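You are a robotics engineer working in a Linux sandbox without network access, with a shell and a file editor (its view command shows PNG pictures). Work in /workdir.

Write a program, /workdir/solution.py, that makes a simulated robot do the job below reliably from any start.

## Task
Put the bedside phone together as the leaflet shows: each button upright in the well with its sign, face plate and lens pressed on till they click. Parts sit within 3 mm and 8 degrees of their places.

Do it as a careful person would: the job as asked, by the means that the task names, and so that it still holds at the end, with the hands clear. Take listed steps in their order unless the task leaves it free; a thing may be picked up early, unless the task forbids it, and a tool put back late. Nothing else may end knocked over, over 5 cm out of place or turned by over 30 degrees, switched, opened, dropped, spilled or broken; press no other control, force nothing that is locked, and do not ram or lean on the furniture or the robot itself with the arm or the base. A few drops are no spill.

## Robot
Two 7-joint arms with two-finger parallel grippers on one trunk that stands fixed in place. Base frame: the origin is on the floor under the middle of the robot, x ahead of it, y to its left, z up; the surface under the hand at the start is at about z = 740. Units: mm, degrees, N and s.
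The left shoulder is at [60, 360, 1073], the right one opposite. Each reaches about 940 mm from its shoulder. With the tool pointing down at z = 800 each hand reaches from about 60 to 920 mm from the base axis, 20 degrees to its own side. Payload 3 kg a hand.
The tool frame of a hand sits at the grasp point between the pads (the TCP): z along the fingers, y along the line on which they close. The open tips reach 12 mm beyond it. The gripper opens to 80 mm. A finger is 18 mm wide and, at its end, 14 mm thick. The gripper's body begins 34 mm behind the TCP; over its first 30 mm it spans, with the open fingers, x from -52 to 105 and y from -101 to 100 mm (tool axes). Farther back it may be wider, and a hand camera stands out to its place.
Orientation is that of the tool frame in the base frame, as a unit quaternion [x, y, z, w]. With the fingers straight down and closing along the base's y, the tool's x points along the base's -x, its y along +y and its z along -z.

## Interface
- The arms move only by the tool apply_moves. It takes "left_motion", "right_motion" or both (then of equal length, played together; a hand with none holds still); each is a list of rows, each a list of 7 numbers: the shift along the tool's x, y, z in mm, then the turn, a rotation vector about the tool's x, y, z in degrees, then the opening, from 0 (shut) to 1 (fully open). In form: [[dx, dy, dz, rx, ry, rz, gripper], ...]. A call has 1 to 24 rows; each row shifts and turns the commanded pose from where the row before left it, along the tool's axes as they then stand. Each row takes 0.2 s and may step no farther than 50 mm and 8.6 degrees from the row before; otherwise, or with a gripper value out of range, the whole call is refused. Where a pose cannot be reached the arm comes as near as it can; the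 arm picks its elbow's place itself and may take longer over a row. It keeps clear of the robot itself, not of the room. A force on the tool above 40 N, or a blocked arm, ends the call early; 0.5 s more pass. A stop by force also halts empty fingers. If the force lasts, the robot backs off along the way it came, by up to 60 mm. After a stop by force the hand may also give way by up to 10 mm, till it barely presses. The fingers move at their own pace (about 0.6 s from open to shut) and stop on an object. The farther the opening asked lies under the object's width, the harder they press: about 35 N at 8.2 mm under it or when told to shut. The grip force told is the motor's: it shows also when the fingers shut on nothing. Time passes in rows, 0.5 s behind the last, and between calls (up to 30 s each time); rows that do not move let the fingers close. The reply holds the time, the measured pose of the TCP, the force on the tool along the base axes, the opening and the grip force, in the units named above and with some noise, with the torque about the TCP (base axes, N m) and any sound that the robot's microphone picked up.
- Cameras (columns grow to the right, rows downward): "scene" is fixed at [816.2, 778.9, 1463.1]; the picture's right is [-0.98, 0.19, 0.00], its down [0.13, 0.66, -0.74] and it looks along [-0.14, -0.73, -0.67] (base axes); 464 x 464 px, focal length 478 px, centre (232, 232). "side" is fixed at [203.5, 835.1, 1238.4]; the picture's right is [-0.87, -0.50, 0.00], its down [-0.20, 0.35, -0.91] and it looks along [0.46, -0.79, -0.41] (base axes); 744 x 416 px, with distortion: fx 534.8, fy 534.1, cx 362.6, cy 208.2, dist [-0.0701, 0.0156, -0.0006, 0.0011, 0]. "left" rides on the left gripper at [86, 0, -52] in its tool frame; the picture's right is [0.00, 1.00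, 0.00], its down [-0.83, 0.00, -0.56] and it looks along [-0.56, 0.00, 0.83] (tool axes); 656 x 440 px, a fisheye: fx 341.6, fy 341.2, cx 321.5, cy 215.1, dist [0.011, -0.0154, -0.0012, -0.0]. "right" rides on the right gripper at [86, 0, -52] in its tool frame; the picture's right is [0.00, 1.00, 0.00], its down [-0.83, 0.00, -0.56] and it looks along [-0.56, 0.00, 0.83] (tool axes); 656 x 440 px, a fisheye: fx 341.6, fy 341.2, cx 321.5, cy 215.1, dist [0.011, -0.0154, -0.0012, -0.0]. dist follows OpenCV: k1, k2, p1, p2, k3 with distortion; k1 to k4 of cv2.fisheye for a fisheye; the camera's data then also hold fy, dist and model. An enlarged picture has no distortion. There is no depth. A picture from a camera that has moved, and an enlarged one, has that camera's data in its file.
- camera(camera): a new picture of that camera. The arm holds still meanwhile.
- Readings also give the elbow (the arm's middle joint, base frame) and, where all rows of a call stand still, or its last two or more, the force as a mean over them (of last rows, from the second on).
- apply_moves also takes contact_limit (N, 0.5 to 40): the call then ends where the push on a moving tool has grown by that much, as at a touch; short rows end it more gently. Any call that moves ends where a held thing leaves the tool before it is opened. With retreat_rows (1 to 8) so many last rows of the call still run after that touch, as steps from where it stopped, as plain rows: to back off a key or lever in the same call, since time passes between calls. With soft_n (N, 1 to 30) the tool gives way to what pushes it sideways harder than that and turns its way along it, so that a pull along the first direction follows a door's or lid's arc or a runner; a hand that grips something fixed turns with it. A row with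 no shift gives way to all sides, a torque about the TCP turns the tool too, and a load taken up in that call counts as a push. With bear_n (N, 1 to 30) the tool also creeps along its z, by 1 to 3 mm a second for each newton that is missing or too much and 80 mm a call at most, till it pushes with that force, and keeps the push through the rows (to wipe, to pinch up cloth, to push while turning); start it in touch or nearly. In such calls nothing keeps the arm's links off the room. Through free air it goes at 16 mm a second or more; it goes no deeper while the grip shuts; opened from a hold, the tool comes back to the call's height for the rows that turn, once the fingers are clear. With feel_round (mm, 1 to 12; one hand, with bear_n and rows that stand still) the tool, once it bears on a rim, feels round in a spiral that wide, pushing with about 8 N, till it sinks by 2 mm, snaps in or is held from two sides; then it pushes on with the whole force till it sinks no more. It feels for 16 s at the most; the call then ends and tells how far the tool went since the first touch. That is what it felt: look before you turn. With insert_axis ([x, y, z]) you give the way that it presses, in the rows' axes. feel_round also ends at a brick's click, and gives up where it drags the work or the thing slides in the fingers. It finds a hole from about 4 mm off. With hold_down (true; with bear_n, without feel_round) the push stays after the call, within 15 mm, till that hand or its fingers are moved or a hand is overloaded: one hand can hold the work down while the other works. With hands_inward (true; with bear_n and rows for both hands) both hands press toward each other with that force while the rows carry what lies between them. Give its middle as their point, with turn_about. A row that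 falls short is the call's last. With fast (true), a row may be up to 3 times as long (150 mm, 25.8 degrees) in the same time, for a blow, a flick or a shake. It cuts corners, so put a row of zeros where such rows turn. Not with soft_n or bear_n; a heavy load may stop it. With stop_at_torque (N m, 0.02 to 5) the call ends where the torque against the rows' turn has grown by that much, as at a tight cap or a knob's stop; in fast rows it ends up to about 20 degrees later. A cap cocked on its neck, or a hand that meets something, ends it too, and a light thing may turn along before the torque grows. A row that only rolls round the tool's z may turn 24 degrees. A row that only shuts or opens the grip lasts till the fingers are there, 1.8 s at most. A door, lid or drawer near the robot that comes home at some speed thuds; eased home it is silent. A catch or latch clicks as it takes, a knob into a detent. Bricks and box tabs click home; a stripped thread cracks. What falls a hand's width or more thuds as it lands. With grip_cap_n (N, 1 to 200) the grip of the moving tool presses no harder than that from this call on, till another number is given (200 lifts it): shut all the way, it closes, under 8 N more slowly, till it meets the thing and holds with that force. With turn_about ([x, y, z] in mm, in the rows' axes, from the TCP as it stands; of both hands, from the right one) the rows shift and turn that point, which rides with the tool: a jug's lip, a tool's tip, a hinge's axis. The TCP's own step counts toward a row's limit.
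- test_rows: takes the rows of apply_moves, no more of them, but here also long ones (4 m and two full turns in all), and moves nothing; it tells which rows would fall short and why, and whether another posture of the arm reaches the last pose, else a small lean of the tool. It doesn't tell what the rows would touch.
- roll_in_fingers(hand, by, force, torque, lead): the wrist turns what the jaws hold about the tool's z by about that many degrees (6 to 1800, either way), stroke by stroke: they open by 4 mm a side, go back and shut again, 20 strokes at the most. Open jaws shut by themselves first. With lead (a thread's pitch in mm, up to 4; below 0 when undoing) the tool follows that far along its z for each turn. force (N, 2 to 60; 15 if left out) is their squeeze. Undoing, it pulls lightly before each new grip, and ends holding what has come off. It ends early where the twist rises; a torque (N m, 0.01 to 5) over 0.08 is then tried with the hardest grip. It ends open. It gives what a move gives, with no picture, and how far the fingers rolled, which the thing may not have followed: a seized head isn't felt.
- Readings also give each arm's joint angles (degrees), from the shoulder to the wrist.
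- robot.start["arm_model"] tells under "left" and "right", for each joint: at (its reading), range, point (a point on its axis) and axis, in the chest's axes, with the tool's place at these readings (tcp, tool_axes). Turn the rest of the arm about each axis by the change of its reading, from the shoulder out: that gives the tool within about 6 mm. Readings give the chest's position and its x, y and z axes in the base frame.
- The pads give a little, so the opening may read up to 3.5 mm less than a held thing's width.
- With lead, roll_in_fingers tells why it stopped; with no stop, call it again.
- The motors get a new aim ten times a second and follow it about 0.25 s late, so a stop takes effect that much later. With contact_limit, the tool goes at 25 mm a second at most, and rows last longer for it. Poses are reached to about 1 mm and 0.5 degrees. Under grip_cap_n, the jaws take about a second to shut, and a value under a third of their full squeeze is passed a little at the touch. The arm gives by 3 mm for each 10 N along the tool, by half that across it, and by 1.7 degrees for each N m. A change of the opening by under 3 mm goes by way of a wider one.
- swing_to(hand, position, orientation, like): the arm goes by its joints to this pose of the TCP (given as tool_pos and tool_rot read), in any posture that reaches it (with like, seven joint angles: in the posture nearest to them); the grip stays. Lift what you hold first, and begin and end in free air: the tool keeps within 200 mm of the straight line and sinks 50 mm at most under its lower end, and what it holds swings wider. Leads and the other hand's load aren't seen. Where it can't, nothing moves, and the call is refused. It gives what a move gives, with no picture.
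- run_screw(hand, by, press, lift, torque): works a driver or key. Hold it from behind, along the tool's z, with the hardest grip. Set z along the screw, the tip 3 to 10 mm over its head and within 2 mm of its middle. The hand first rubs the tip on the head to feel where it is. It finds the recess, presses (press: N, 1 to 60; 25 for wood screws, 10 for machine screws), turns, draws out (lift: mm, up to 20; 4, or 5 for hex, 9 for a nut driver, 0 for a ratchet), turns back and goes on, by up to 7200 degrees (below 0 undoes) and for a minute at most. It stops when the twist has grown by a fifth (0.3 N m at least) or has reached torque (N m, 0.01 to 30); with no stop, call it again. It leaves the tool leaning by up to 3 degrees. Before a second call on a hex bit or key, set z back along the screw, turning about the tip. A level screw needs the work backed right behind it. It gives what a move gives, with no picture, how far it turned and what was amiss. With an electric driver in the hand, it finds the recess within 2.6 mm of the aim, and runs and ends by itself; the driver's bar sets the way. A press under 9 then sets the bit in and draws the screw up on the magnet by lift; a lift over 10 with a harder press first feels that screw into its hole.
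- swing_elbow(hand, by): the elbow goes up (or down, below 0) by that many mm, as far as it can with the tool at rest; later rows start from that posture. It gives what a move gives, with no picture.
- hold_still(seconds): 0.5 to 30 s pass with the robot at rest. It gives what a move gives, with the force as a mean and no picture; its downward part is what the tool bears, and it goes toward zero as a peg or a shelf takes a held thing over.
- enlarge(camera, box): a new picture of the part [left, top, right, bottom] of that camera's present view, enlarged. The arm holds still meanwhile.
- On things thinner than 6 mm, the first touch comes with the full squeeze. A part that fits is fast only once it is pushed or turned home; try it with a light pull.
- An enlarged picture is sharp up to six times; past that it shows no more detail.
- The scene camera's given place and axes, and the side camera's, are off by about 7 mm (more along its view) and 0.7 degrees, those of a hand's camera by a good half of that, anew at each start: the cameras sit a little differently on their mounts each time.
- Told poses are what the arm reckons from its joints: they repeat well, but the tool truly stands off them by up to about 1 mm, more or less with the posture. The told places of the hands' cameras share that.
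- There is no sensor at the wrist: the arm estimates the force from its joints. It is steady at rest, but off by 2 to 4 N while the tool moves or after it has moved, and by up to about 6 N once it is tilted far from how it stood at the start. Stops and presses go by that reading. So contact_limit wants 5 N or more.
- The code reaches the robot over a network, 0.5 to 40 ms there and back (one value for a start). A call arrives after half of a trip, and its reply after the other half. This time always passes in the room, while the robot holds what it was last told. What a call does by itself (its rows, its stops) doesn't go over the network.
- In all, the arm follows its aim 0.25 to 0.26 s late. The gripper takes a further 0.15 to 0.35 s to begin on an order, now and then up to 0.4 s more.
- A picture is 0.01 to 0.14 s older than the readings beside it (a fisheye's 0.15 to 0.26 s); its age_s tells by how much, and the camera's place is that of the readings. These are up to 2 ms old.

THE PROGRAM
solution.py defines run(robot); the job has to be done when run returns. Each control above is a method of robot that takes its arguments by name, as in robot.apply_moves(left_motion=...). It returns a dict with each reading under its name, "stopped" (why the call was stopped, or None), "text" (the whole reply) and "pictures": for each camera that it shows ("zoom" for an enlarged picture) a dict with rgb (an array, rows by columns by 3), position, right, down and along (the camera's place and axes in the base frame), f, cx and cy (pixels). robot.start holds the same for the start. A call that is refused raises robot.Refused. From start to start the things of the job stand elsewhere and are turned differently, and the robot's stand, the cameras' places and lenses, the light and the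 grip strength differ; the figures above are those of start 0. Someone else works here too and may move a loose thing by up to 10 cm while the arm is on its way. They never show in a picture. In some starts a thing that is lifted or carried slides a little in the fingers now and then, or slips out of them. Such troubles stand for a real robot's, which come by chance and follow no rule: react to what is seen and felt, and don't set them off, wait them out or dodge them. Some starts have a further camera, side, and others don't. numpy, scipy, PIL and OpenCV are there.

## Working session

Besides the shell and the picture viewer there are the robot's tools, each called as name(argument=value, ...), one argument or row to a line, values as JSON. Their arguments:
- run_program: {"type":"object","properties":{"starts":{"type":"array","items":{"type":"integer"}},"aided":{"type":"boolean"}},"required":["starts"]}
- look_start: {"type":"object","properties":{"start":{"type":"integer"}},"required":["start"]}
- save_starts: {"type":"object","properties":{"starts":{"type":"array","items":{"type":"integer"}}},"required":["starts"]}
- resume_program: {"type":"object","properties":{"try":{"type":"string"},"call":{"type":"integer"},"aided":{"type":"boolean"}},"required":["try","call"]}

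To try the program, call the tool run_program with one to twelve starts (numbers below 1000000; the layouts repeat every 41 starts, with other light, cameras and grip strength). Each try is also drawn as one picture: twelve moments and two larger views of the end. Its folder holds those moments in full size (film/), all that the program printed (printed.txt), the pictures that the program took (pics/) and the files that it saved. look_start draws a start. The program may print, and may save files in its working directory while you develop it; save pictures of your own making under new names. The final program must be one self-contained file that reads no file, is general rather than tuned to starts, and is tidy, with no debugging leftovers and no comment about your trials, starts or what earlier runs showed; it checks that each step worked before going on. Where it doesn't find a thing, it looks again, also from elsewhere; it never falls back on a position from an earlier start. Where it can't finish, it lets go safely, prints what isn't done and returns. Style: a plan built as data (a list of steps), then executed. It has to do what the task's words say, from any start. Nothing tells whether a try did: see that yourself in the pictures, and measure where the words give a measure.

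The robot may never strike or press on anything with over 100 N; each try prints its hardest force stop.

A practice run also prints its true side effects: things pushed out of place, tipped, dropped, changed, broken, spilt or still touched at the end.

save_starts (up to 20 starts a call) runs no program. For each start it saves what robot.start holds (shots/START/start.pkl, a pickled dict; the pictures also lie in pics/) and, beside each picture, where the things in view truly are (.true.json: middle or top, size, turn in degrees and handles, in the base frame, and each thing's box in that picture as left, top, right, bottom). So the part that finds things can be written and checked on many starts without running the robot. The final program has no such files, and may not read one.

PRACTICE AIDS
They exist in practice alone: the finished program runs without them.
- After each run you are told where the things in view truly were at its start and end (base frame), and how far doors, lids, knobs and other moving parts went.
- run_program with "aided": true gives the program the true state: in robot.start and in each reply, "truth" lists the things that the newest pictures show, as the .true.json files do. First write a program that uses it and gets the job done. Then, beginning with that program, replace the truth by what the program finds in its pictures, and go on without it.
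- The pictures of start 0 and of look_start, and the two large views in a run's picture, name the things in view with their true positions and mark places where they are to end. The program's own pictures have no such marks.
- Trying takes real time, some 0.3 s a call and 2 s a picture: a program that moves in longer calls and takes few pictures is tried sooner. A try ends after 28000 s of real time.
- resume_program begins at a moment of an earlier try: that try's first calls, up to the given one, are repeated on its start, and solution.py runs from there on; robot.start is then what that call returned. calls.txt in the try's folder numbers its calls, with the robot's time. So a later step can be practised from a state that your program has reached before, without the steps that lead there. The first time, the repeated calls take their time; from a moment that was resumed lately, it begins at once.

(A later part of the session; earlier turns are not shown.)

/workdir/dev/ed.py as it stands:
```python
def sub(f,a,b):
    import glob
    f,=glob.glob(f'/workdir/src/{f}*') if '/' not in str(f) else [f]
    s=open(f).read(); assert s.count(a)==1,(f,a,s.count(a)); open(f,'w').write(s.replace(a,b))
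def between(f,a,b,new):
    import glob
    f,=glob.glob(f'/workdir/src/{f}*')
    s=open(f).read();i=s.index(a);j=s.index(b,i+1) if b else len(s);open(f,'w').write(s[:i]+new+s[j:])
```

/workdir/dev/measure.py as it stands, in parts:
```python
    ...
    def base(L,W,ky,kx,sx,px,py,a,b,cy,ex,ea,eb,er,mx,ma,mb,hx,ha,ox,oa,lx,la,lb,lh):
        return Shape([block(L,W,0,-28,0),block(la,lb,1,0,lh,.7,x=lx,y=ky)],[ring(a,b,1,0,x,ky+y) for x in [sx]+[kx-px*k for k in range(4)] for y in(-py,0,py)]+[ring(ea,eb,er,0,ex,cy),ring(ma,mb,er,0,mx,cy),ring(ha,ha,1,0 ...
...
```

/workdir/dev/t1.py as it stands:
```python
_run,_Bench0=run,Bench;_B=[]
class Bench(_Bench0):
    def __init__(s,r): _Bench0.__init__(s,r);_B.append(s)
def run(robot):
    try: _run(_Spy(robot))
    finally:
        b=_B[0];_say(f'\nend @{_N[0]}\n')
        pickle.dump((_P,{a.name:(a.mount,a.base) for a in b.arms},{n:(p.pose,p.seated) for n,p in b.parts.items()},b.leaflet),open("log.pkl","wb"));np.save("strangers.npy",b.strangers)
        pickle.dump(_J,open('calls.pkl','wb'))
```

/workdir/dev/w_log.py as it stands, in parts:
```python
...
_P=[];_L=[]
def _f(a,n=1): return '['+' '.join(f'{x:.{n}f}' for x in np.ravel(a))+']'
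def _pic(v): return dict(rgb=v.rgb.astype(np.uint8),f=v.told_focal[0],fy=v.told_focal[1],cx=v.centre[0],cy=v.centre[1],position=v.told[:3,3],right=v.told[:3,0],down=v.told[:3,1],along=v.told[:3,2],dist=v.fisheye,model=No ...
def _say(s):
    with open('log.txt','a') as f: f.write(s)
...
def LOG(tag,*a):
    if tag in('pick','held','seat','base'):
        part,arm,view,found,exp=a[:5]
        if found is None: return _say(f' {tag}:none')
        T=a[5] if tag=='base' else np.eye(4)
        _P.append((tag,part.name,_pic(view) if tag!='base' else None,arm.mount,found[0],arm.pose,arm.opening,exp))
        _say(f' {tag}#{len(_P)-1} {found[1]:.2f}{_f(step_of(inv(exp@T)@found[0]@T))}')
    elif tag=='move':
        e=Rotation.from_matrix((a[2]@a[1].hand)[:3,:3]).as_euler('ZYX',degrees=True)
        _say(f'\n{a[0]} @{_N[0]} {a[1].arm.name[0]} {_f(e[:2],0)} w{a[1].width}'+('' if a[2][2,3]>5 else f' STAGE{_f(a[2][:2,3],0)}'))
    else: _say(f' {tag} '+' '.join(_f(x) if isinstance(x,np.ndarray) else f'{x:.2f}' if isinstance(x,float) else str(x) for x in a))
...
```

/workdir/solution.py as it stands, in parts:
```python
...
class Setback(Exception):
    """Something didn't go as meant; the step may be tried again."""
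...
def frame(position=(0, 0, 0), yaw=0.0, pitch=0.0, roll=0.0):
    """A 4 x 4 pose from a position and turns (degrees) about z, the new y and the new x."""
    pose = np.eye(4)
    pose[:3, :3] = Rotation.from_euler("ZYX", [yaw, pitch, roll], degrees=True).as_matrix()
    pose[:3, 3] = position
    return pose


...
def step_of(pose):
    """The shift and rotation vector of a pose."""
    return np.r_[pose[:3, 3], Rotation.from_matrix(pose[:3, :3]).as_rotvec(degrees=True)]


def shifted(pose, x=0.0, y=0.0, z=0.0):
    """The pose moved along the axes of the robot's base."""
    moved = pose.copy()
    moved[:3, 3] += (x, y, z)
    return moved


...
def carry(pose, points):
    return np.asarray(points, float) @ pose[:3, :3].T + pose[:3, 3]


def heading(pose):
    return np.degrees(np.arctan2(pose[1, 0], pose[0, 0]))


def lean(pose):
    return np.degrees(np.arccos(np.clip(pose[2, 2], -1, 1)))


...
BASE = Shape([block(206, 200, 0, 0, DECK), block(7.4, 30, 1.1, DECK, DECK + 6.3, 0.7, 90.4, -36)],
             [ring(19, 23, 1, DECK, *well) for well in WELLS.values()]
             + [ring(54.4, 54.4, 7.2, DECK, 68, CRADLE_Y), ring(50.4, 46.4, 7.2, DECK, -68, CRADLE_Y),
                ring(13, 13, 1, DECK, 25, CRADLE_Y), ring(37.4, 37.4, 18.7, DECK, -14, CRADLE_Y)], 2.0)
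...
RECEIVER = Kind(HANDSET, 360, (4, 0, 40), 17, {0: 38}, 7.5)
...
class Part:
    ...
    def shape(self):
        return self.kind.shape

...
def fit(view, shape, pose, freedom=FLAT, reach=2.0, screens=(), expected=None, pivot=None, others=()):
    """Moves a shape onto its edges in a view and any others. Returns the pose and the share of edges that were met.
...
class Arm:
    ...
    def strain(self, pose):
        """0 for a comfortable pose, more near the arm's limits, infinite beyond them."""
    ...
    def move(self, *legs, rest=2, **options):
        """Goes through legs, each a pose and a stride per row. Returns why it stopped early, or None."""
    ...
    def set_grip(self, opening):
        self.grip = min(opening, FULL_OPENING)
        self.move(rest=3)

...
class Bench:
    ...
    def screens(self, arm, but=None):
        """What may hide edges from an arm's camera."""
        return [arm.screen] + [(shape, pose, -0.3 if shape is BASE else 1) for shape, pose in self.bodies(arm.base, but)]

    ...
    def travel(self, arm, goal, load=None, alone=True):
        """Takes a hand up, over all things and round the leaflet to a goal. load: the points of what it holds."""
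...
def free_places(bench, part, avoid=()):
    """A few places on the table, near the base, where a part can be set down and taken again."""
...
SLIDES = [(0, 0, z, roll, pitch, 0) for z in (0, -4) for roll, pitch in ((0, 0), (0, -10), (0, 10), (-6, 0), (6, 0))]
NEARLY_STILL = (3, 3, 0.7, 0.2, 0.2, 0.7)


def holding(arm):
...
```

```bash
    pose = pose_in_hand(view, part, grip, held)
    if is_seat(place):
        screens = [arm.screen] + [(*body, 1.5) for body in [(part.shape, pose), *bench.loose(part)]]
        starts = search(view, bench.phone, [base @ frame(yaw=turn) for turn in (-1, 0, 1)], 5, 0.7, 2, screens)
        base, share = best(fit(view, bench.phone, start, NEARLY_STILL, 1.5, screens) for start, _ in [(base, 0), *starts])
        LOG("base", part, arm, view, (base, share), arm.base, place)
        if share < 0.35:
            raise Setback("the base isn't where it was")
        bench.follow_base(arm, base, place)
    return inv(arm.pose) @ pose, base @ place


def lower(arm, hand, entry, short):
    """Lowers a hand to a height over a pose, circling a little where the part catches. Returns whether it went in."""
    if trouble := arm.move((shifted(hand, z=entry + 8), 5), (shifted(hand, z=entry + 2.5), 6)):
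        raise Setback(trouble)
    arm.move((shifted(hand, z=entry + 1.5), 1.5), (shifted(hand, z=short), 1.2), contact_limit=12)
    LOG("down", short, (arm.pose - hand)[:3, 3])
    for radius in (1.0, 2.0) if entry else ():
        height = (arm.pose - hand)[2, 3]
        if height > max(short + 0.8, entry - 2.5) and holding(arm) and not arm.clicked:
            z = max(short, height - 2)
            circle = [shifted(hand, *radius * unit(point)[:2], z) for point in ring(2, 2, 1, 0)]
            arm.move(*((pose, 3) for pose in circle), (shifted(hand, z=z), 3), rest=1)
            arm.move((shifted(hand, z=short), 1.2), contact_limit=12)
            LOG("wiggle", (arm.pose - hand)[:3, 3])
    return arm.clicked or (arm.pose - hand)[2, 3] < max(entry - 1.5, short + 0.8, 3)


def put(bench, part, grip, held, place):
    """Takes a held part to a place and lowers it as far as the fingers have room."""
    arm, entry = grip.arm, part.kind.entry * is_seat(place)
    rise = max(entry + 10, DECK + 17 - place[2, 3]) if entry else 25
    for _ in range(2):
        bench.travel(arm, shifted(arm.base @ place, z=rise) @ inv(held), carry(held, part.shape.corners))
        held, goal = sight(bench, part, grip, held, place) if grip.width else (held, arm.base @ place)
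        tips, hand, base = fingers(round(grip.slack)), goal @ inv(held), goal @ inv(place)
        least = part.kind.drop if entry and part.kind is SHEET else 0
        short = next(z for z in itertools.count(least, 0.25) if bench.clearance(tips, shifted(hand, z=z), base, part) > 0.6)
        arrived = lower(arm, hand, entry, short)
        if not holding(arm):
            raise Setback("it slipped out of the fingers")
        if arrived or not entry:
            return
    raise Setback("it doesn't go in")


def give_back(bench, part, grip):
    """Frees a hand after a setback: what it still holds goes back where it was taken."""
    arm, hand = grip.arm, part.pose @ grip.hand
    if holding(arm) and norm((arm.pose - hand)[:3, 3]) > 10:
        with contextlib.suppress(Setback):
            bench.travel(arm, shifted(hand, z=20), carry(inv(grip.hand), part.shape.corners))
            arm.move((hand, 2), contact_limit=6)
    part.lose(*(pose @ inv(grip.hand) for pose in (arm.trail[-8:] if arm.grip == 0 else [hand])))
    let_go(arm, max(arm.opening + 4 * holding(arm), grip.slack))


def transfer(bench, part, grip, place):
    """Moves a part from where it lies to a place."""
    LOG("move", part.name, grip, place)
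    for arm in bench.arms:
        arm.clicked = False
    try:
        put(bench, part, grip, grasp(grip, approach(bench, part, grip)), place)
    except Setback:
        give_back(bench, part, grip)
        raise
    let_go(grip.arm, grip.slack)
    part.lose(bench.base @ place)
    if grip.width and not bench.check_place(grip.arm, part, place):
        raise Setback("it doesn't sit right")


def make_room(bench, shape, start, goal):
    """Moves aside the loose parts that stand in the way of a thing that is to slide from a start to a goal."""
    for part in bench.parts.values():
        if part.pose is not None and not part.seated and part.shape is not shape:
            before, after = (shape.distance(pose, carry(part.pose, part.shape.points)).min() for pose in (start, goal))
            if after < min(15, before - 2):
                transfer(bench, part, *choose_move(bench, part, [(shape, goal)]))


def rake_in(bench, part):
    """Draws the face plate nearer, with open fingers behind its bar, till a hand can take it."""
    here, way = inv(bench.base) @ part.pose, -np.sign(part.pose[0, 0])
    grips = grips_on(part.kind, bench.arms)
    pull = next((pull for pull in range(30, 120, 10)
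                 if feasible(bench, part, grips, [here @ frame((way * (pull - 25), 0, 0))])), 120)
    slide = frame((way * pull, 0, 0))
    make_room(bench, part.shape, part.pose, part.pose @ slide)
    _, rake, _ = cheapest(feasible(bench, part, rakes_on(part.kind, bench.arms, way), [here]))
    if rake is None:
        raise Setback("no hand reaches it")
    LOG("move", part.name, rake, here)
    try:
        descend(rake.arm, approach(bench, part, rake))
        part.pose = part.pose @ slide
        rake.arm.move((part.pose @ rake.hand, 4), contact_limit=15)
        LOG("pulled", pull)
    finally:
        rake.arm.move((hover_over(shifted(rake.arm.aim, *-3 * way * part.pose[:3, 0])), 8))
        part.lose(part.pose)


def seat_part(bench, name):
    """Brings a part into its seat, by way of places on the table where that is needed."""
    part = bench.parts[name]
    for _ in range(7):
        bench.find(part)
        if part.seated:
            return
        if not bench.stands(part.pose):
            transfer(bench, part, *choose_righting(bench, part))
        elif part.kind is SHEET and not feasible(bench, part, grips_on(SHEET, bench.arms), [inv(bench.base) @ part.pose]):
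            rake_in(bench, part)
        else:
            transfer(bench, part, *choose_move(bench, part))
    raise Setback("no hand can take it to its place")


def confirm(bench, *names):
    """Looks whether parts still sit in their places, and seats again those that don't."""
    if arm := bench.look_from(bench.arms, carry(bench.base, (0, 0, DECK)), *CALIBRATION_ANGLES[0]):
        parts = [bench.parts[name] for name in names]
        view = arm.close_up(np.vstack([span_of(part.shape, arm.base @ frame(part.seat), 15) for part in parts]))
        LOG("confirm")
        for part in parts:
            bench.check_place(arm, part, frame(part.seat), view)
    for name in names:
        seat_part(bench, name)


def press_home(bench, name):
    """Presses on a part with shut fingers till it clicks, unless it has clicked already."""
    if any(arm.clicked for arm in bench.arms):
        return
    part = bench.parts[name]
    _, grip, seat = cheapest(feasible(bench, part, grips_on(part.kind, bench.arms), part.seats))
    if grip is None:
        raise Setback("no hand reaches it")
    arm, tips = grip.arm, carry(grip.hand, fingers(0).corners)
    tip = tips[tips[:, 2] < tips[:, 2].min() + 0.5].mean(0)
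    hand = arm.base @ seat @ shifted(grip.hand, *(part.kind.handle - tip))
    arm.grip = 0
    bench.travel(arm, shifted(hand, z=12))
    for force in (18, 30):
        if not arm.clicked:
            arm.move((shifted(hand, z=4), 2), rest=1)
            arm.move((shifted(hand, z=-12), 0.75), rest=1, contact_limit=force)
            LOG("press", (arm.pose - hand)[:3, 3])
            arm.move((shifted(hand, z=12), 4))
    arm.move((hover_over(hand), 15))
    if not arm.clicked:
        raise Setback("it didn't click")


FRONT_WALL = Kind(BASE, 360, (-93.25, -8, DECK), 6, {90: 19.5}, 0)
PULLS = (0, 25, 35, 45)


def draw_base_near(bench):
    """Where a seat is out of both arms' reach, draws the base nearer by its front wall."""
    def reached(part, pull):
        seat = shifted(frame(part.seat), x=3 - pull)
        return any(effort(bench, part, grip, seat) < np.inf for grip in grips_on(part.kind, bench.arms))

    pull = next((pull for pull in PULLS if all(reached(part, pull) for part in bench.parts.values())), PULLS[-1])
    LOG("pull", pull)
    if not pull:
        return
    for part in bench.missing():
        bench.find(part)
    make_room(bench, BASE, bench.base, shifted(bench.base, x=-pull))
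    grip = min((grip for grip in grips_on(FRONT_WALL, bench.arms) if lean(grip.hand) < 1),
               key=lambda grip: grip.arm.strain(bench.base @ grip.hand))
    arm, hand = grip.arm, grip.arm.base @ grip.hand
    arm.grip = grip.width + 5
    bench.travel(arm, hover_over(hand))
    try:
        grasp(grip, hand)
        arm.move((shifted(hand, x=-pull), 3), contact_limit=30)
        LOG("pulled", (arm.pose - hand)[:3, 3])
        bench.follow_base(arm, arm.pose @ inv(grip.hand))
    finally:
        let_go(arm, grip.width + 5)
    bench.check_base()


E
python - <<'E'
import sys;sys.path.insert(0,'dev')
from ed import *
sub('90','''    ("lay the face plate on"''','''    ("check the buttons", confirm, *WELLS),
    ("lay the face plate on"''')
sub('90','''    ("lay the handset in its cradle", seat_part, "handset"),
''','''    ("check the sounder and the plunger", confirm, "sounder", "plunger"),
    ("lay the handset in its cradle", seat_part, "handset"),
    ("check the finished phone", confirm, "face plate", "lens", "handset"),
''')
between('40','    @property\n    def force','    @property\n    def twisted','')
E
dev/mk
cat > dev/r1.py <<'E'
from lib import *
import time
# replay: base fits with the growing shape, pick shares
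for run in sys.argv[1:]:
    b,P=bench_of(run);out=[];seated=[];picks=[]
    for i,(tag,name,pic,m,pose,hand,op,exp) in enumerate(P):
        part=b.parts[name];F=[(fingers(round(op)),hand,1)]
        if tag=='seat' and pose[2,3]>750 and part not in seated: seated.append(part)
        if tag=='pick':
            v=View(pic,m);picks.append(f'{name[0]}{fit(v,part.shape,pose,LOOSE,1.5,F).share:.2f}'+('' if name_of(v,part.kind,pose)[0]==name else '?'))
        if tag=='held' and P[i+1][0]=='base':
            t=time.time();v=View(pic,m);old,B=P[i+1][4],P[i+1][7];S=F+[(part.shape,pose,1.5)];A=assembly(*seated)
            st=search(v,A,[B@frame(yaw=y) for y in(-1,0,1)],5,.7,2,S);n,s=best(fit(v,A,p,NEARLY_STILL,1.5,S) for p,_ in [(B,0),*st]);w=part.seat+UP*10
            d=carry(n,w)-carry(old,w);out.append(f'{name[0]} {s:.2f}'+(f' {d.round(1)} y{heading(n):.1f}/{heading(old):.1f}' if norm(d)>.45 or abs(heading(n)-heading(old))>.4 else ''));t=time.time()-t
    print(run,round(t,1),' | '.join(out).replace('0.','.'));print('   ',' '.join(picks).replace('0.','.'))
E
python dev/r1.py runs/022_start{52,59,56,49,45}
```

```text
runs/022_start52 0.7 r .76 | g .79 | b .75 | 1 .78 | 2 .83 | 3 .72 | 4 .76 | 5 .70 | 6 .70 | 7 .59 | 8 .73 | 9 .73 | * .56 | 0 .66 | # .60 [-.2  .1  .5] y.2/.3 | f .89 | l .48 [.7 .1 .1] y.2/-.1 | s .61 | p .66 | h .57 [.3 2.5 .4] y.3/1.7
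    r.82 g.88 b.82 1.88 2.90 3.88 4.86 5.78 5.87 6.87 7.92 8.89 9.87 *.91 0.90 #.87 f.76 l.89 s.82 p.84 h.65
runs/022_start59 0.6 r .75 | g .76 | b .61 | 1 .71 | 2 .59 | 3 .77 | 4 .77 | 5 .69 | 6 .62 | 7 .73 | 8 .70 | 9 .57 | * .52 | 0 .49 | # .51 [-.2  .2  .6] y-.2/-.2 | f .62 | l .42 | s .66 [-.2 -.1  .4] y-.0/-.2 | p .71 | h .51 [-1.3  .7  .4] y-.6/-1.8 | h .50 [-2.1  1.9  .6] y-.2/-3.0
    r.76 r.79 g.78 g.80 b.81 1.85 2.84 3.86 4.90 5.80 6.86 7.86 8.90 9.89? *.88 0.88 #.89 f.78 l.90 l.89 s.87 p.92 h.71
runs/022_start56 0.5 r .78 | g .81 | b .73 | 1 .90 | 2 .68 | 3 .69 | 4 .77 | 5 .81 | 6 .80 | 7 .80 | 8 .76 | 9 .70 | * .74 | * .73 | 0 .63 | # .54 [-.6  .7  .2] y-1.0/-.3 | f .50
    3.91 r.85 g.88 g.86 b.86 b.85 1.84 1.90 2.91 3.90 4.85 5.87 6.89 6.90 7.88 8.93 8.86 9.90 *.88 0.83 #.87 f.78 f.75
runs/022_start49 0.7 r .72 | g .81 | b .53 | 1 .82 | 2 .78 | 3 .70 | 4 .78 | 5 .53 | 6 .74 | 7 .58 | 8 .74 | 9 .68 | * .67 | 0 .55 [-.6 -.1 -.2] y.2/.1 | # .60 [-.4  .2  .4] y.6/.8 | f .62 | l .49 | s .67 | p .73 | h .56 [-.1 -.4  .1] y.0/-.0
    r.80 r.88 r.80 g.82 g.80 b.85 1.90 2.82 3.84 4.88 5.85 6.92 7.88 8.90 9.84 *.81 0.92 #.91 f.72 f.77 l.90 l.81 s.89 p.86 h.82
runs/022_start45 0.7 r .75 | g .86 | b .63 | 1 .84 | 2 .76 | 3 .75 | 4 .79 | 5 .61 | 6 .63 | 7 .77 | 8 .57 | 9 .65 | * .65 | 0 .60 | # .57 [ .4 -.4  .6] y-.0/.1 | f .78 | l .52 | s .73 | p .72 | h .52
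    r.87 g.87 b.88 1.90 2.88 3.88 4.88 5.89 6.86 6.90 7.90 8.26? 8.90 9.82 *.86 0.85 #.89 f.81 f.72 l.83 s.82 p.82 h.62
```

```bash
cd /workdir && python - <<'E'
import sys;sys.path.insert(0,'dev')
from ed import *
sub('60','''        LOG("base", part''','''        base = fit(view, BASE, base, STILL, 1.0, [(part.shape, pose, 1.5), *bench.screens(arm, part)], pivot=place).pose
        LOG("base", part''')
sub('60','NEARLY_STILL = (3, 3, 0.7, 0.2, 0.2, 0.7)\n','NEARLY_STILL = (3, 3, 0.7, 0.2, 0.2, 0.7)\nSTILL = (0.4, 0.4, 0.3, 0.1, 0.1, 0.15)\n')
sub('dev/w_log.py',"    elif tag=='move':","""    elif tag=='fallen':
        part,views,arm,pose,share,poses=a
        _P.append((tag,part.name,[_pic(v) for v in views],arm.mount,pose,poses[0],[n for n,p in _B[0].parts.items() if p.seated],arm.base))
        _say(f' fallen#{len(_P)-1} {share:.2f}'+(f'{_f(carry(inv(arm.base)@pose,part.shape.middle),0)} lean {lean(pose):.0f}' if share else ''))
    elif tag=='note': _say(f' n:{a[0]}{a[1]:.2f}'.replace('0.','.'))
    elif tag=='move':""")
sub('dev/w_log.py',"        _P.append((tag,part.name,_pic(view) if tag!='base' else None,","        _P.append((tag,part.name,_pic(view) if view is not _L[-1] else None,")
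sub('dev/w_log.py',"        _say(f' {tag}#{len(_P)-1} {found","        _L[-1]=view\n        _say(f' {tag}#{len(_P)-1} {found")
sub('dev/w_log.py',"_L=[]","_L=[None]")
E
cat > dev/t5.py <<'E'
_put=put
_FAULT={'red':frame((-170,-60,22),20,75),'green':frame((30,-36,48),25),'blue':frame((-40,-50,48),30),'1':frame((-180,40,22),10,-75),'2':frame((-2,-36,47)),
 '3':frame((20,-101,55),10),'4':frame((2,-22,55),20),'5':frame((-68,60,50),40),'6':frame((-28,-61,47)),'7':frame((-74,-64,40)),'8':frame((-50,-36,47),30),
 'face plate':frame((-9,70,62),5),'lens':frame((20,20,58),30),'sounder':frame((-30,40,58)),'plunger':frame((-170,0,30),30,50),'handset':frame((10,95,65),8)}
def put(bench,part,grip,held,place):
    if part.name not in _FAULT or not grip.width: return _put(bench,part,grip,held,place)
    arm=grip.arm;F=_FAULT.pop(part.name)
    if lean(F)>1:
        spot=free_places(bench,part)[0];t=min(lean(F),54+step_of(grip.hand@frame(yaw=-heading(grip.hand)))[4]*0)
        hand=frame(carry(arm.base@spot,(0,0,45)),180 if part.name!='1' else -60*arm.side,58)
    else:
        hand=min((arm.base@F@frame(yaw=y)@inv(held) for y in((0,180) if part.kind is not RECEIVER and part.name not in '26' else (0,))),key=arm.strain)
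        if not np.isfinite(arm.strain(hand)): _FAULT[part.name]=F;return _put(bench,part,grip,held,place)
    bench.travel(arm,hand,carry(held,part.shape.corners));tr=arm.trail
    arm.set_grip(arm.opening+14);arm.move((shifted(hand,z=60),20));arm.set_grip(0);arm.trail=tr
    raise Setback('TEST DROP')
_attempt=attempt
def attempt(*a):
    _attempt(*a);return True
E
cat src/*.py dev/w_log.py dev/t1.py dev/t5.py > solution.py
```

```text
(no output)
```

run_program(
  starts=[41,55],
)

```text
start 41: the program ran to its end; ended at 3774 s after 2078 calls; force stops 2, the hardest at 41 N; side effects: none; picture: runs/023_start41/film.png
truly, at the start (base frame, mm): one button middle [533.0, -102.0, 751.0], turned -67.0 degrees; two button middle [688.0, -279.0, 751.0], turned 92.0 degrees; three button middle [542.0, -260.0, 751.0], turned 153.0 degrees; four button middle [654.0, -120.0, 751.0], turned -21.0 degrees; five button middle [592.0, -255.0, 751.0], turned -161.0 degrees; six button middle [504.0, 183.0, 751.0], turned 59.0 degrees; seven button middle [586.0, 85.0, 751.0], turned -174.0 degrees; eight button middle [740.0, -202.0, 751.0], turned 138.0 degrees; nine button middle [698.0, -98.0, 751.0], turned -163.0 degrees; star button middle [786.0, -157.0, 751.0], turned -157.0 degrees; zero button middle [538.0, 34.0, 751.0], turned -31.0 degrees; hash button middle [762.0, -312.0, 751.0], turned 141.0 degrees; red service button middle [592.0, -131.0, 751.0], turned -26.0 degrees; green service button middle [557.0, -23.0, 751.0], turned -146.0 degrees; blue service button middle [639.0, -60.0, 751.0], turned 0.0 degrees; hook plunger middle [537.0, 124.0, 752.0], turned 47.0 degrees
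truly, at the end (base frame, mm): one button middle [732.0, 58.0, 771.0], turned -91.0 degrees; two button middle [732.0, 30.0, 774.0], turned -90.0 degrees; three button middle [571.0, -154.0, 751.0], turned 174.0 degrees; four button middle [707.0, 58.0, 771.0], turned -91.0 degrees; five button middle [707.0, 30.0, 771.0], turned -90.0 degrees; six button middle [708.0, 1.0, 775.0], turned -94.0 degrees; seven button middle [659.0, 3.0, 771.0], turned 89.0 degrees; eight button middle [682.0, 30.0, 774.0], turned 0.0 degrees; nine button middle [697.0, -95.0, 751.0], turned -162.0 degrees; star button middle [660.0, 59.0, 771.0], turned -91.0 degrees; zero button middle [539.0, 34.0, 751.0], turned -30.0 degrees; hash button middle [761.0, -312.0, 751.0], turned 141.0 degrees; red service button middle [792.0, 57.0, 771.0], turned 89.0 degrees; green service button middle [792.0, 29.0, 772.0], turned 89.0 degrees; blue service button middle [791.0, 1.0, 772.0], turned 89.0 degrees; hook plunger middle [513.0, -25.0, 746.0], turned -10.0 degrees
on 4 in its well: it isn't where it was
put button 5 in its well: TEST DROP
put button 5 in its well: it isn't where it was
put button 6 in its well: TEST DROP
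put button 6 in its well: no hand can pick it up
put button 6 in its well: no hand can pick it up
put button 6 in its well: no hand can pick it up
put button 7 in its well: TEST DROP
put button 7 in its well: no hand can pick it up
put button 7 in its well: no hand can pick it up
put button 7 in its well: no hand can pick it up
put button 8 in its well: TEST DROP
put button 8 in its well: no hand can pick it up
put button 8 in its well: no hand can pick it up
put button 8 in its well: no hand can pick it up
put button 9 in its well: it doesn't go in
put button 9 in its well: it doesn't go in
put button 9 in its well: it doesn't go in
put button 9 in its well: it doesn't go in
put button 0 in its well: it doesn't go in
put button 0 in its well: it doesn't go in
put button 0 in its well: it doesn't go in
put button 0 in its well: it doesn't go in
put button # in its well: it doesn't go in
put button # in its well: it doesn't go in
put button # in its well: it doesn't go in
put button # in its well: it doesn't go in
check the buttons: no hand can pick it up
check the buttons: no hand can pick it up
check the buttons: no hand can pick it up
check the buttons: it isn't where it was
lay the face plate on: TEST DROP
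lay the face plate on: no hand can take it to its place
lay the face plate on: it doesn't sit right
lay the face plate on: it doesn't sit right
press the face plate till it clicks: it didn't click
press the face plate till it clicks: it didn't click
press the face plate till it clicks: it didn't click
press the face plate till it clicks: it didn't click
set the lens on: TEST DROP
set the lens on: the base wasn't found
press the lens till it clicks: it didn't click
press the lens till it clicks: the base wasn't found
put the sounder in: TEST DROP
put the sounder in: the base wasn't found
put the plunger in: TEST DROP
put the plunger in: the base wasn't found
lay the handset in its cradle: TEST DROP
lay the handset in its cradle: the base wasn't found
check the finished phone: stopped in row 22 (left hand): the force on the tool passed its limit at 41 N (the readings are from after the stop); the commanded pose is now the measured one
check the finished phone: the left hand didn't get where it was sent
check the finished phone: it doesn't sit right
check the finished phone: the base wasn't found

start 55: the program ran to its end; ended at 4335 s after 2203 calls; force stops 3, the hardest at 46 N; side effects: none; picture: runs/023_start55/film.png
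truly, at the start (base frame, mm): one button middle [464.0, -9.0, 751.0], turned -127.0 degrees; two button middle [554.0, -279.0, 751.0], turned -146.0 degrees; three button middle [510.0, -98.0, 751.0], turned 47.0 degrees; four button middle [607.0, -368.0, 751.0], turned -160.0 degrees; five button middle [447.0, 232.0, 751.0], turned 23.0 degrees; six button middle [519.0, 297.0, 751.0], turned 120.0 degrees; seven button middle [465.0, -279.0, 751.0], turned 91.0 degrees; eight button middle [512.0, 59.0, 751.0], turned -101.0 degrees; nine button middle [592.0, -86.0, 751.0], turned 29.0 degrees; star button middle [470.0, -182.0, 751.0], turned 63.0 degrees; zero button middle [639.0, -148.0, 751.0], turned -19.0 degrees; hash button middle [600.0, -247.0, 751.0], turned -154.0 degrees; red service button middle [540.0, -199.0, 751.0], turned -18.0 degrees; green service button middle [717.0, -212.0, 751.0], turned 19.0 degrees; blue service button middle [447.0, -329.0, 751.0], turned -62.0 degrees; hook plunger middle [671.0, -80.0, 752.0], turned 15.0 degrees
truly, at the end (base frame, mm): one button middle [673.0, 63.0, 771.0], turned -90.0 degrees; two button middle [672.0, 37.0, 774.0], turned -90.0 degrees; three button middle [569.0, -159.0, 749.0], turned 133.0 degrees; four button middle [649.0, 63.0, 771.0], turned -90.0 degrees; five button middle [488.0, 144.0, 751.0], turned -129.0 degrees; six button middle [651.0, 6.0, 773.0], turned -90.0 degrees; seven button middle [619.0, 10.0, 781.0], turned -91.0 degrees; eight button middle [624.0, 35.0, 775.0], turned 0.0 degrees; nine button middle [588.0, -85.0, 751.0], turned 29.0 degrees; star button middle [601.0, 63.0, 771.0], turned -90.0 degrees; zero button middle [638.0, -149.0, 751.0],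 turned -19.0 degrees; hash button middle [601.0, 7.0, 771.0], turned 90.0 degrees; red service button middle [732.0, 62.0, 771.0], turned 90.0 degrees; green service button middle [732.0, 34.0, 771.0], turned -90.0 degrees; blue service button middle [732.0, 6.0, 771.0], turned 90.0 degrees; hook plunger middle [479.0, -3.0, 746.0], turned 0.0 degrees
button 8 in its well: no hand can pick it up
put button 8 in its well: no hand can pick it up
put button 8 in its well: no hand can pick it up
put button 9 in its well: it doesn't go in
put button 9 in its well: it doesn't go in
put button 9 in its well: it doesn't go in
put button 9 in its well: it doesn't go in
put button 0 in its well: it doesn't go in
put button 0 in its well: it doesn't go in
put button 0 in its well: it doesn't go in
put button 0 in its well: stopped in row 9 (right hand): the held thing left the tool; the commanded pose is now the measured one
put button # in its well: stopped in row 5 (right hand): the force on the tool passed its limit at 46 N (the readings are from after the stop); the commanded pose is now the measured one
put button # in its well: stopped in row 5 (right hand): the force on the tool passed its limit at 46 N (the readings are from after the stop); the commanded pose is now the measured one
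check the buttons: it isn't where it was
check the buttons: no hand can pick it up
check the buttons: no hand can pick it up
check the buttons: it isn't where it was
lay the face plate on: TEST DROP
lay the face plate on: no hand can take it to its place
lay the face plate on: it doesn't sit right
lay the face plate on: it doesn't sit right
press the face plate till it clicks: it didn't click
press the face plate till it clicks: it didn't click
press the face plate till it clicks: it didn't click
press the face plate till it clicks: it didn't click
set the lens on: TEST DROP
set the lens on: no hand can pick it up
set the lens on: no hand can pick it up
set the lens on: no hand can pick it up
press the lens till it clicks: it didn't click
press the lens till it clicks: it didn't click
press the lens till it clicks: it didn't click
press the lens till it clicks: it didn't click
put the sounder in: TEST DROP
put the sounder in: it isn't where it was
put the sounder in: no hand can pick it up
put the sounder in: no hand can pick it up
put the plunger in: TEST DROP
put the plunger in: the fingers didn't get it
put the plunger in: stopped in row 11 (right hand): the held thing left the tool; the commanded pose is now the measured one
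put the plunger in: no hand can take it to its place
check the sounder and the plunger: the fingers didn't get it
lay the handset in its cradle: TEST DROP
lay the handset in its cradle: the base wasn't found
check the finished phone: it doesn't sit right
check the finished phone: the base wasn't found
```

```bash
cd /workdir; ls; wc -l src/*.py dev/*.py; cat dev/mk
```

```text
dev
pics
runs
shots
solution.py
src
start0
    23 src/00_head.py
   154 src/10_geometry.py
    26 src/20_kit.py
    73 src/25_parts.py
   142 src/30_views.py
    90 src/35_finding.py
   107 src/37_spotting.py
   130 src/38_reading.py
   182 src/40_arm.py
   304 src/50_bench.py
   162 src/55_planning.py
   264 src/60_hands.py
    51 src/90_plan.py
     1 dev/_extra.py
    14 dev/a.py
    15 dev/an.py
    42 dev/ba0.py
    22 dev/d1.py
    19 dev/d2.py
    21 dev/d3.py
     8 dev/ed.py
     8 dev/ends.py
    21 dev/h1.py
    13 dev/h2.py
    14 dev/h3.py
    46 dev/head.py
    30 dev/lib.py
    19 dev/m2.py
    15 dev/m3.py
    22 dev/m4.py
    24 dev/m5.py
    42 dev/measure.py
    33 dev/mksigns.py
    15 dev/r1.py
    12 dev/s1.py
    11 dev/s2.py
    20 dev/s3.py
    13 dev/s4.py
    16 dev/s5.py
    14 dev/s6.py
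     5 dev/s7.py
    12 dev/s8.py
    22 dev/scans.py
    14 dev/state.py
     9 dev/t1.py
    24 dev/t2.py
    14 dev/t3.py
    18 dev/t4.py
    19 dev/t5.py
    36 dev/t_survey.py
    54 dev/util.py
    10 dev/v.py
    36 dev/w_log.py
  2511 total
#!/bin/bash
cd /workdir; cat src/*.py dev/w_log.py dev/t1.py > solution.py; python -c "import ast;ast.parse(open('solution.py').read())" && python -m pyflakes solution.py 2>/dev/null | head
```

```bash
cd /workdir; cat src/00_head.py src/10_geometry.py src/20_kit.py src/25_parts.py
```

```text
"""Puts the bedside phone together as its leaflet shows."""

import contextlib
import functools
import itertools
from dataclasses import dataclass
from typing import NamedTuple

import cv2
import numpy as np
from numpy.linalg import inv, norm
from scipy import ndimage
from scipy.optimize import least_squares
from scipy.spatial import KDTree
from scipy.spatial.transform import Rotation

UP = np.array([0.0, 0.0, 1.0])


class Setback(Exception):
    """Something didn't go as meant; the step may be tried again."""


# ---------------------------------------------------------------- geometry

def frame(position=(0, 0, 0), yaw=0.0, pitch=0.0, roll=0.0):
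    """A 4 x 4 pose from a position and turns (degrees) about z, the new y and the new x."""
    pose = np.eye(4)
    pose[:3, :3] = Rotation.from_euler("ZYX", [yaw, pitch, roll], degrees=True).as_matrix()
    pose[:3, 3] = position
    return pose


def nudge(step):
    """A pose from a shift (mm) and a rotation vector (degrees)."""
    pose = np.eye(4)
    pose[:3, :3] = cv2.Rodrigues(np.radians(np.asarray(step[3:6], float)))[0]
    pose[:3, 3] = step[:3]
    return pose


def step_of(pose):
    """The shift and rotation vector of a pose."""
    return np.r_[pose[:3, 3], Rotation.from_matrix(pose[:3, :3]).as_rotvec(degrees=True)]


def shifted(pose, x=0.0, y=0.0, z=0.0):
    """The pose moved along the axes of the robot's base."""
    moved = pose.copy()
    moved[:3, 3] += (x, y, z)
    return moved


def at_height(pose, z):
    return shifted(pose, z=z - pose[2, 3])


def carry(pose, points):
    return np.asarray(points, float) @ pose[:3, :3].T + pose[:3, 3]


def heading(pose):
    return np.degrees(np.arctan2(pose[1, 0], pose[0, 0]))


def lean(pose):
    return np.degrees(np.arccos(np.clip(pose[2, 2], -1, 1)))


def wrap(angle, period=360.0):
    return (angle + period / 2) % period - period / 2


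def unit(vectors):
    return vectors / (norm(vectors, axis=-1, keepdims=True) + 1e-12)


def ring(length, width, radius, z, x=0.0, y=0.0, inset=0.0):
    """The corners of a level rectangle with rounded corners, anticlockwise."""
    pieces = 0 if radius == 0 else 2 if radius < 3 else 8
    corners = []
    for quarter, (sx, sy) in enumerate(((1, 1), (-1, 1), (-1, -1), (1, -1))):
        for angle in np.radians(90 * quarter + np.linspace(0, 90, pieces + 1)):
            corners.append((x + sx * (length / 2 - radius) + (radius - inset) * np.cos(angle),
                            y + sy * (width / 2 - radius) + (radius - inset) * np.sin(angle), z))
    corners = np.array(corners)
    return corners[norm(corners - np.roll(corners, 1, 0), axis=1) > 1e-6]


class Solid:
    """A convex body: rings of equally many corners, stacked from the bottom up."""

    def __init__(self, *rings):
        self.rings = np.array(rings)
        along = np.roll(self.rings, -1, 1) - self.rings
        self.sides = unit(np.cross(along[:-1], np.diff(self.rings, axis=0)))
        self.normals = np.vstack([self.sides.reshape(-1, 3), -UP, UP])
        anchors = np.vstack([self.rings[:-1].reshape(-1, 3), self.rings[0, 0], self.rings[-1, 0]])
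        self.offsets = (self.normals * anchors).sum(1)

    def edges(self):
        """Each edge as its two ends and the normals of its two faces."""
        levels, count = self.rings.shape[:2]
        faces = np.concatenate([[[-UP] * count], self.sides, [[UP] * count]])
        for level, k in itertools.product(range(levels), range(count)):
            corner = self.rings[level, k]
            yield corner, self.rings[level, (k + 1) % count], faces[level, k], faces[level + 1, k]
            if level + 1 < levels:
                yield corner, self.rings[level + 1, k], self.sides[level, k - 1], self.sides[level, k]

    def distance(self, points):
        return (points @ self.normals.T - self.offsets).max(-1)

    def hides(self, points, eye, margin):
        """Which points the body, grown by the margin, hides from the eye."""
        room = self.offsets + margin - points @ self.normals.T
        rate = (eye - points) @ self.normals.T
        crossing = room / np.where(np.abs(rate) < 1e-9, 1e-9, rate)
        enters = np.where(rate <= -1e-9, crossing, 0).max(1).clip(0)
        leaves = np.where(rate > -1e-9, crossing, 1).min(1).clip(None, 1)
        return enters < leaves


def block(length, width, radius, bottom, top, bevel=0.0, x=0.0, y=0.0):
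    """An upright prism with rounded corners and a bevelled top."""
    rings = [ring(length, width, radius, bottom, x, y), ring(length, width, radius, top - bevel, x, y)]
    if bevel:
        rings.append(ring(length, width, radius, top, x, y, bevel))
    return Solid(*rings)


class Shape:
    """Solids and the rims of openings, with points spread along all their edges."""

    def __init__(self, solids, rims=(), spacing=1.0):
        self.solids, self.rims, self.spacing = solids, rims, spacing
        self.corners = np.vstack([solid.rings.reshape(-1, 3) for solid in solids])
        self.middle = (self.corners.min(0) + self.corners.max(0)) / 2
        self.size = np.ptp(self.corners, axis=0)
        edges = [edge for solid in solids for edge in solid.edges()]
        edges += [(a, b, UP, -UP) for rim in rims for a, b in zip(rim, np.roll(rim, -1, 0))]
        rows = []
        for a, b, one, other in edges:
            count = max(1, round(norm(b - a) / spacing))
            rows += [(a + (b - a) * (k + 0.5) / count, unit(b - a), one, other) for k in range(count)]
        self.points, self.tangents, self.one_face, self.other_face = np.transpose(rows, (1, 0, 2))
        self.sharp = (self.one_face * self.other_face).sum(1) < np.where(np.abs(self.tangents[:, 2]) < 0.1, 0.8, 0.3)

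    def distance(self, pose, points):
        local = carry(inv(pose), points)
        return np.min([solid.distance(local) for solid in self.solids], axis=0)

    def hides(self, pose, points, eye, margin):
        back = inv(pose)
        points, eye = carry(back, points), carry(back, eye)
        return np.any([solid.hides(points, eye, margin) for solid in self.solids], axis=0)

    def outline(self, pose, view, screens=()):
        """Points and directions, in the shape's own frame, of the edges that a view shows."""
        sight = carry(inv(pose), view.eye) - self.points
        one, other = (sight * self.one_face).sum(1) > 0, (sight * self.other_face).sum(1) > 0
        index = np.flatnonzero((one != other) | (one & self.sharp))
        index = index[view.shows(carry(pose, self.points[index]))]
        for shape, place, margin in [(self, pose, -0.03), *screens]:
            index = index[~shape.hides(place, carry(pose, self.points[index]), view.eye, margin)]
        return self.points[index], self.tangents[index]


def bottom(shape, pose):
    return carry(pose, shape.corners)[:, 2].min()


def span_of(shape, pose, margin):
    """Points that take in a shape and a margin round it."""
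    return carry(pose, shape.corners + margin * unit(shape.corners - shape.middle))


# ---------------------------------------------------------------- the kit
# Every part has its origin in the middle of its underside, x toward the top of the phone and z up.

DECK = 30.0
WELL_FLOOR = 20.0
KEY_ROWS = {58: ("red", "green", "blue"), -2: "123", -26: "456", -50: "789", -74: "*0#"}
WELLS = {sign: (x, y) for x, signs in KEY_ROWS.items() for sign, y in zip(signs, (-8, -36, -64))}
PLATE_PLACE = (-9, -36)
CRADLE_Y = 64

BASE = Shape([block(206, 200, 0, 0, DECK), block(7.4, 30, 1.1, DECK, DECK + 6.3, 0.7, 90.4, -36)],
             [ring(19, 23, 1, DECK, *well) for well in WELLS.values()]
             + [ring(54.4, 54.4, 7.2, DECK, 68, CRADLE_Y), ring(50.4, 46.4, 7.2, DECK, -68, CRADLE_Y),
                ring(13, 13, 1, DECK, 25, CRADLE_Y), ring(37.4, 37.4, 18.7, DECK, -14, CRADLE_Y)], 2.0)
BUTTON = Shape([block(18, 22, 1.2, 1.2, 9.5), block(15, 19, 2, 9.5, 22.1, 1.4)])
PLATE = Shape([block(170, 100, 0, 0, 3), block(16, 90, 1.8, 3, 17.4, 1.4, 37)],
              [ring(16.9, 20.9, 2, 3, x - PLATE_PLACE[0], y - PLATE_PLACE[1]) for x, y in WELLS.values()], 2.0)
LENS = Shape([block(14.8, 37.8, 0, 0, 11.8)])
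SOUNDER = Shape([block(36, 36, 18, 1.2, 20, 1)])
PLUNGER = Shape([block(12, 12, 1.4, 1.2, 25, 1.2)])
HANDSET = Shape([block(51.6, 51.6, 12, 3, 23.7, x=68), block(47.6, 43.6, 12, 3, 23.7, x=-68),
                 block(180, 38, 14.5, 24, 40, 5)], spacing=2.0)
LEAFLET = Shape([Solid(ring(0.5, 426, 0, 0), ring(0.5, 426, 0, 267, 142))], spacing=4.0)
EASEL = Shape([Solid(ring(170, 440, 0, 0, 82), ring(10, 440, 0, 275, 148))], spacing=30.0)


@dataclass(frozen=True, eq=False)
class Kind:
    """How parts of one shape are handled."""

    shape: Shape
    period: float    # the turn (degrees) after which the shape looks the same
    handle: tuple    # the middle of the top of what the fingers take
    depth: float     # how far the fingertips reach down from there
    widths: dict     # its width between the fingers, by the hand's yaw to it
    entry: float     # how far above its seat it begins to go in
    drop: float = 0  # how far above its seat it may be let go

    @property
    def large(self):
        return self.shape.size[0] > 100


KEY = Kind(BUTTON, 180, (0, 0, 22.1), 6.5, {0: 19, 90: 15}, 10, 8)
SHEET = Kind(PLATE, 360, (37, 0, 17.4), 9, {90: 16}, 12.1, 6)
CAP = Kind(LENS, 180, (0, 0, 11.8), 8, {0: 37.8}, 6.3)
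DISC = Kind(SOUNDER, 30, (0, 0, 20), 8, dict.fromkeys(range(0, 180, 30), 36), 10)
PEG = Kind(PLUNGER, 90, (0, 0, 25), 9, {0: 12, 90: 12}, 12)
RECEIVER = Kind(HANDSET, 360, (4, 0, 40), 17, {0: 38}, 7.5)


@dataclass(eq=False)
class Part:
    """One part of the kit and what is known of it."""

    name: str
    kind: Kind
    seat: tuple                # its place on the base
    period: float              # the turn (degrees) after which it is right again
    paint: str = "grey"
    pose: np.ndarray = None    # where it was last seen
    trail: list = None         # if it is lost: the poses that it last had
    seated: bool = False

    @property
    def shape(self):
        return self.kind.shape

    @property
    def seats(self):
        return [frame(self.seat, yaw) for yaw in range(0, 360, self.period)]

    @property
    def lost_at(self):
        return np.mean([carry(pose, self.shape.middle) for pose in self.trail], axis=0)

    def lose(self, *trail):
        self.pose, self.trail, self.seated = None, trail, False


def kit():
    parts = [Part(sign, KEY, (*well, WELL_FLOOR), 360 if sign.isdigit() else 180, sign if sign.isalpha() else "grey")
             for sign, well in WELLS.items()]
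    parts += [Part("face plate", SHEET, (*PLATE_PLACE, DECK), 360),
              Part("lens", CAP, (90.4, -36, DECK), 180, "orange"),
              Part("sounder", DISC, (-14, CRADLE_Y, 20), 30),
              Part("plunger", PEG, (25, CRADLE_Y, 18), 90, "yellow"),
              Part("handset", RECEIVER, (0, CRADLE_Y, 22.5), 360)]
    return {part.name: part for part in parts}


@functools.lru_cache(maxsize=2)
def assembly(*parts):
    """The base with parts in their seats, as one shape."""
    pieces = [(BASE, (0, 0, 0))] + [(part.shape, part.seat) for part in parts]
    return Shape([Solid(*solid.rings + seat) for shape, seat in pieces for solid in shape.solids],
                 [rim + seat for shape, seat in pieces for rim in shape.rims], 2.0)
```

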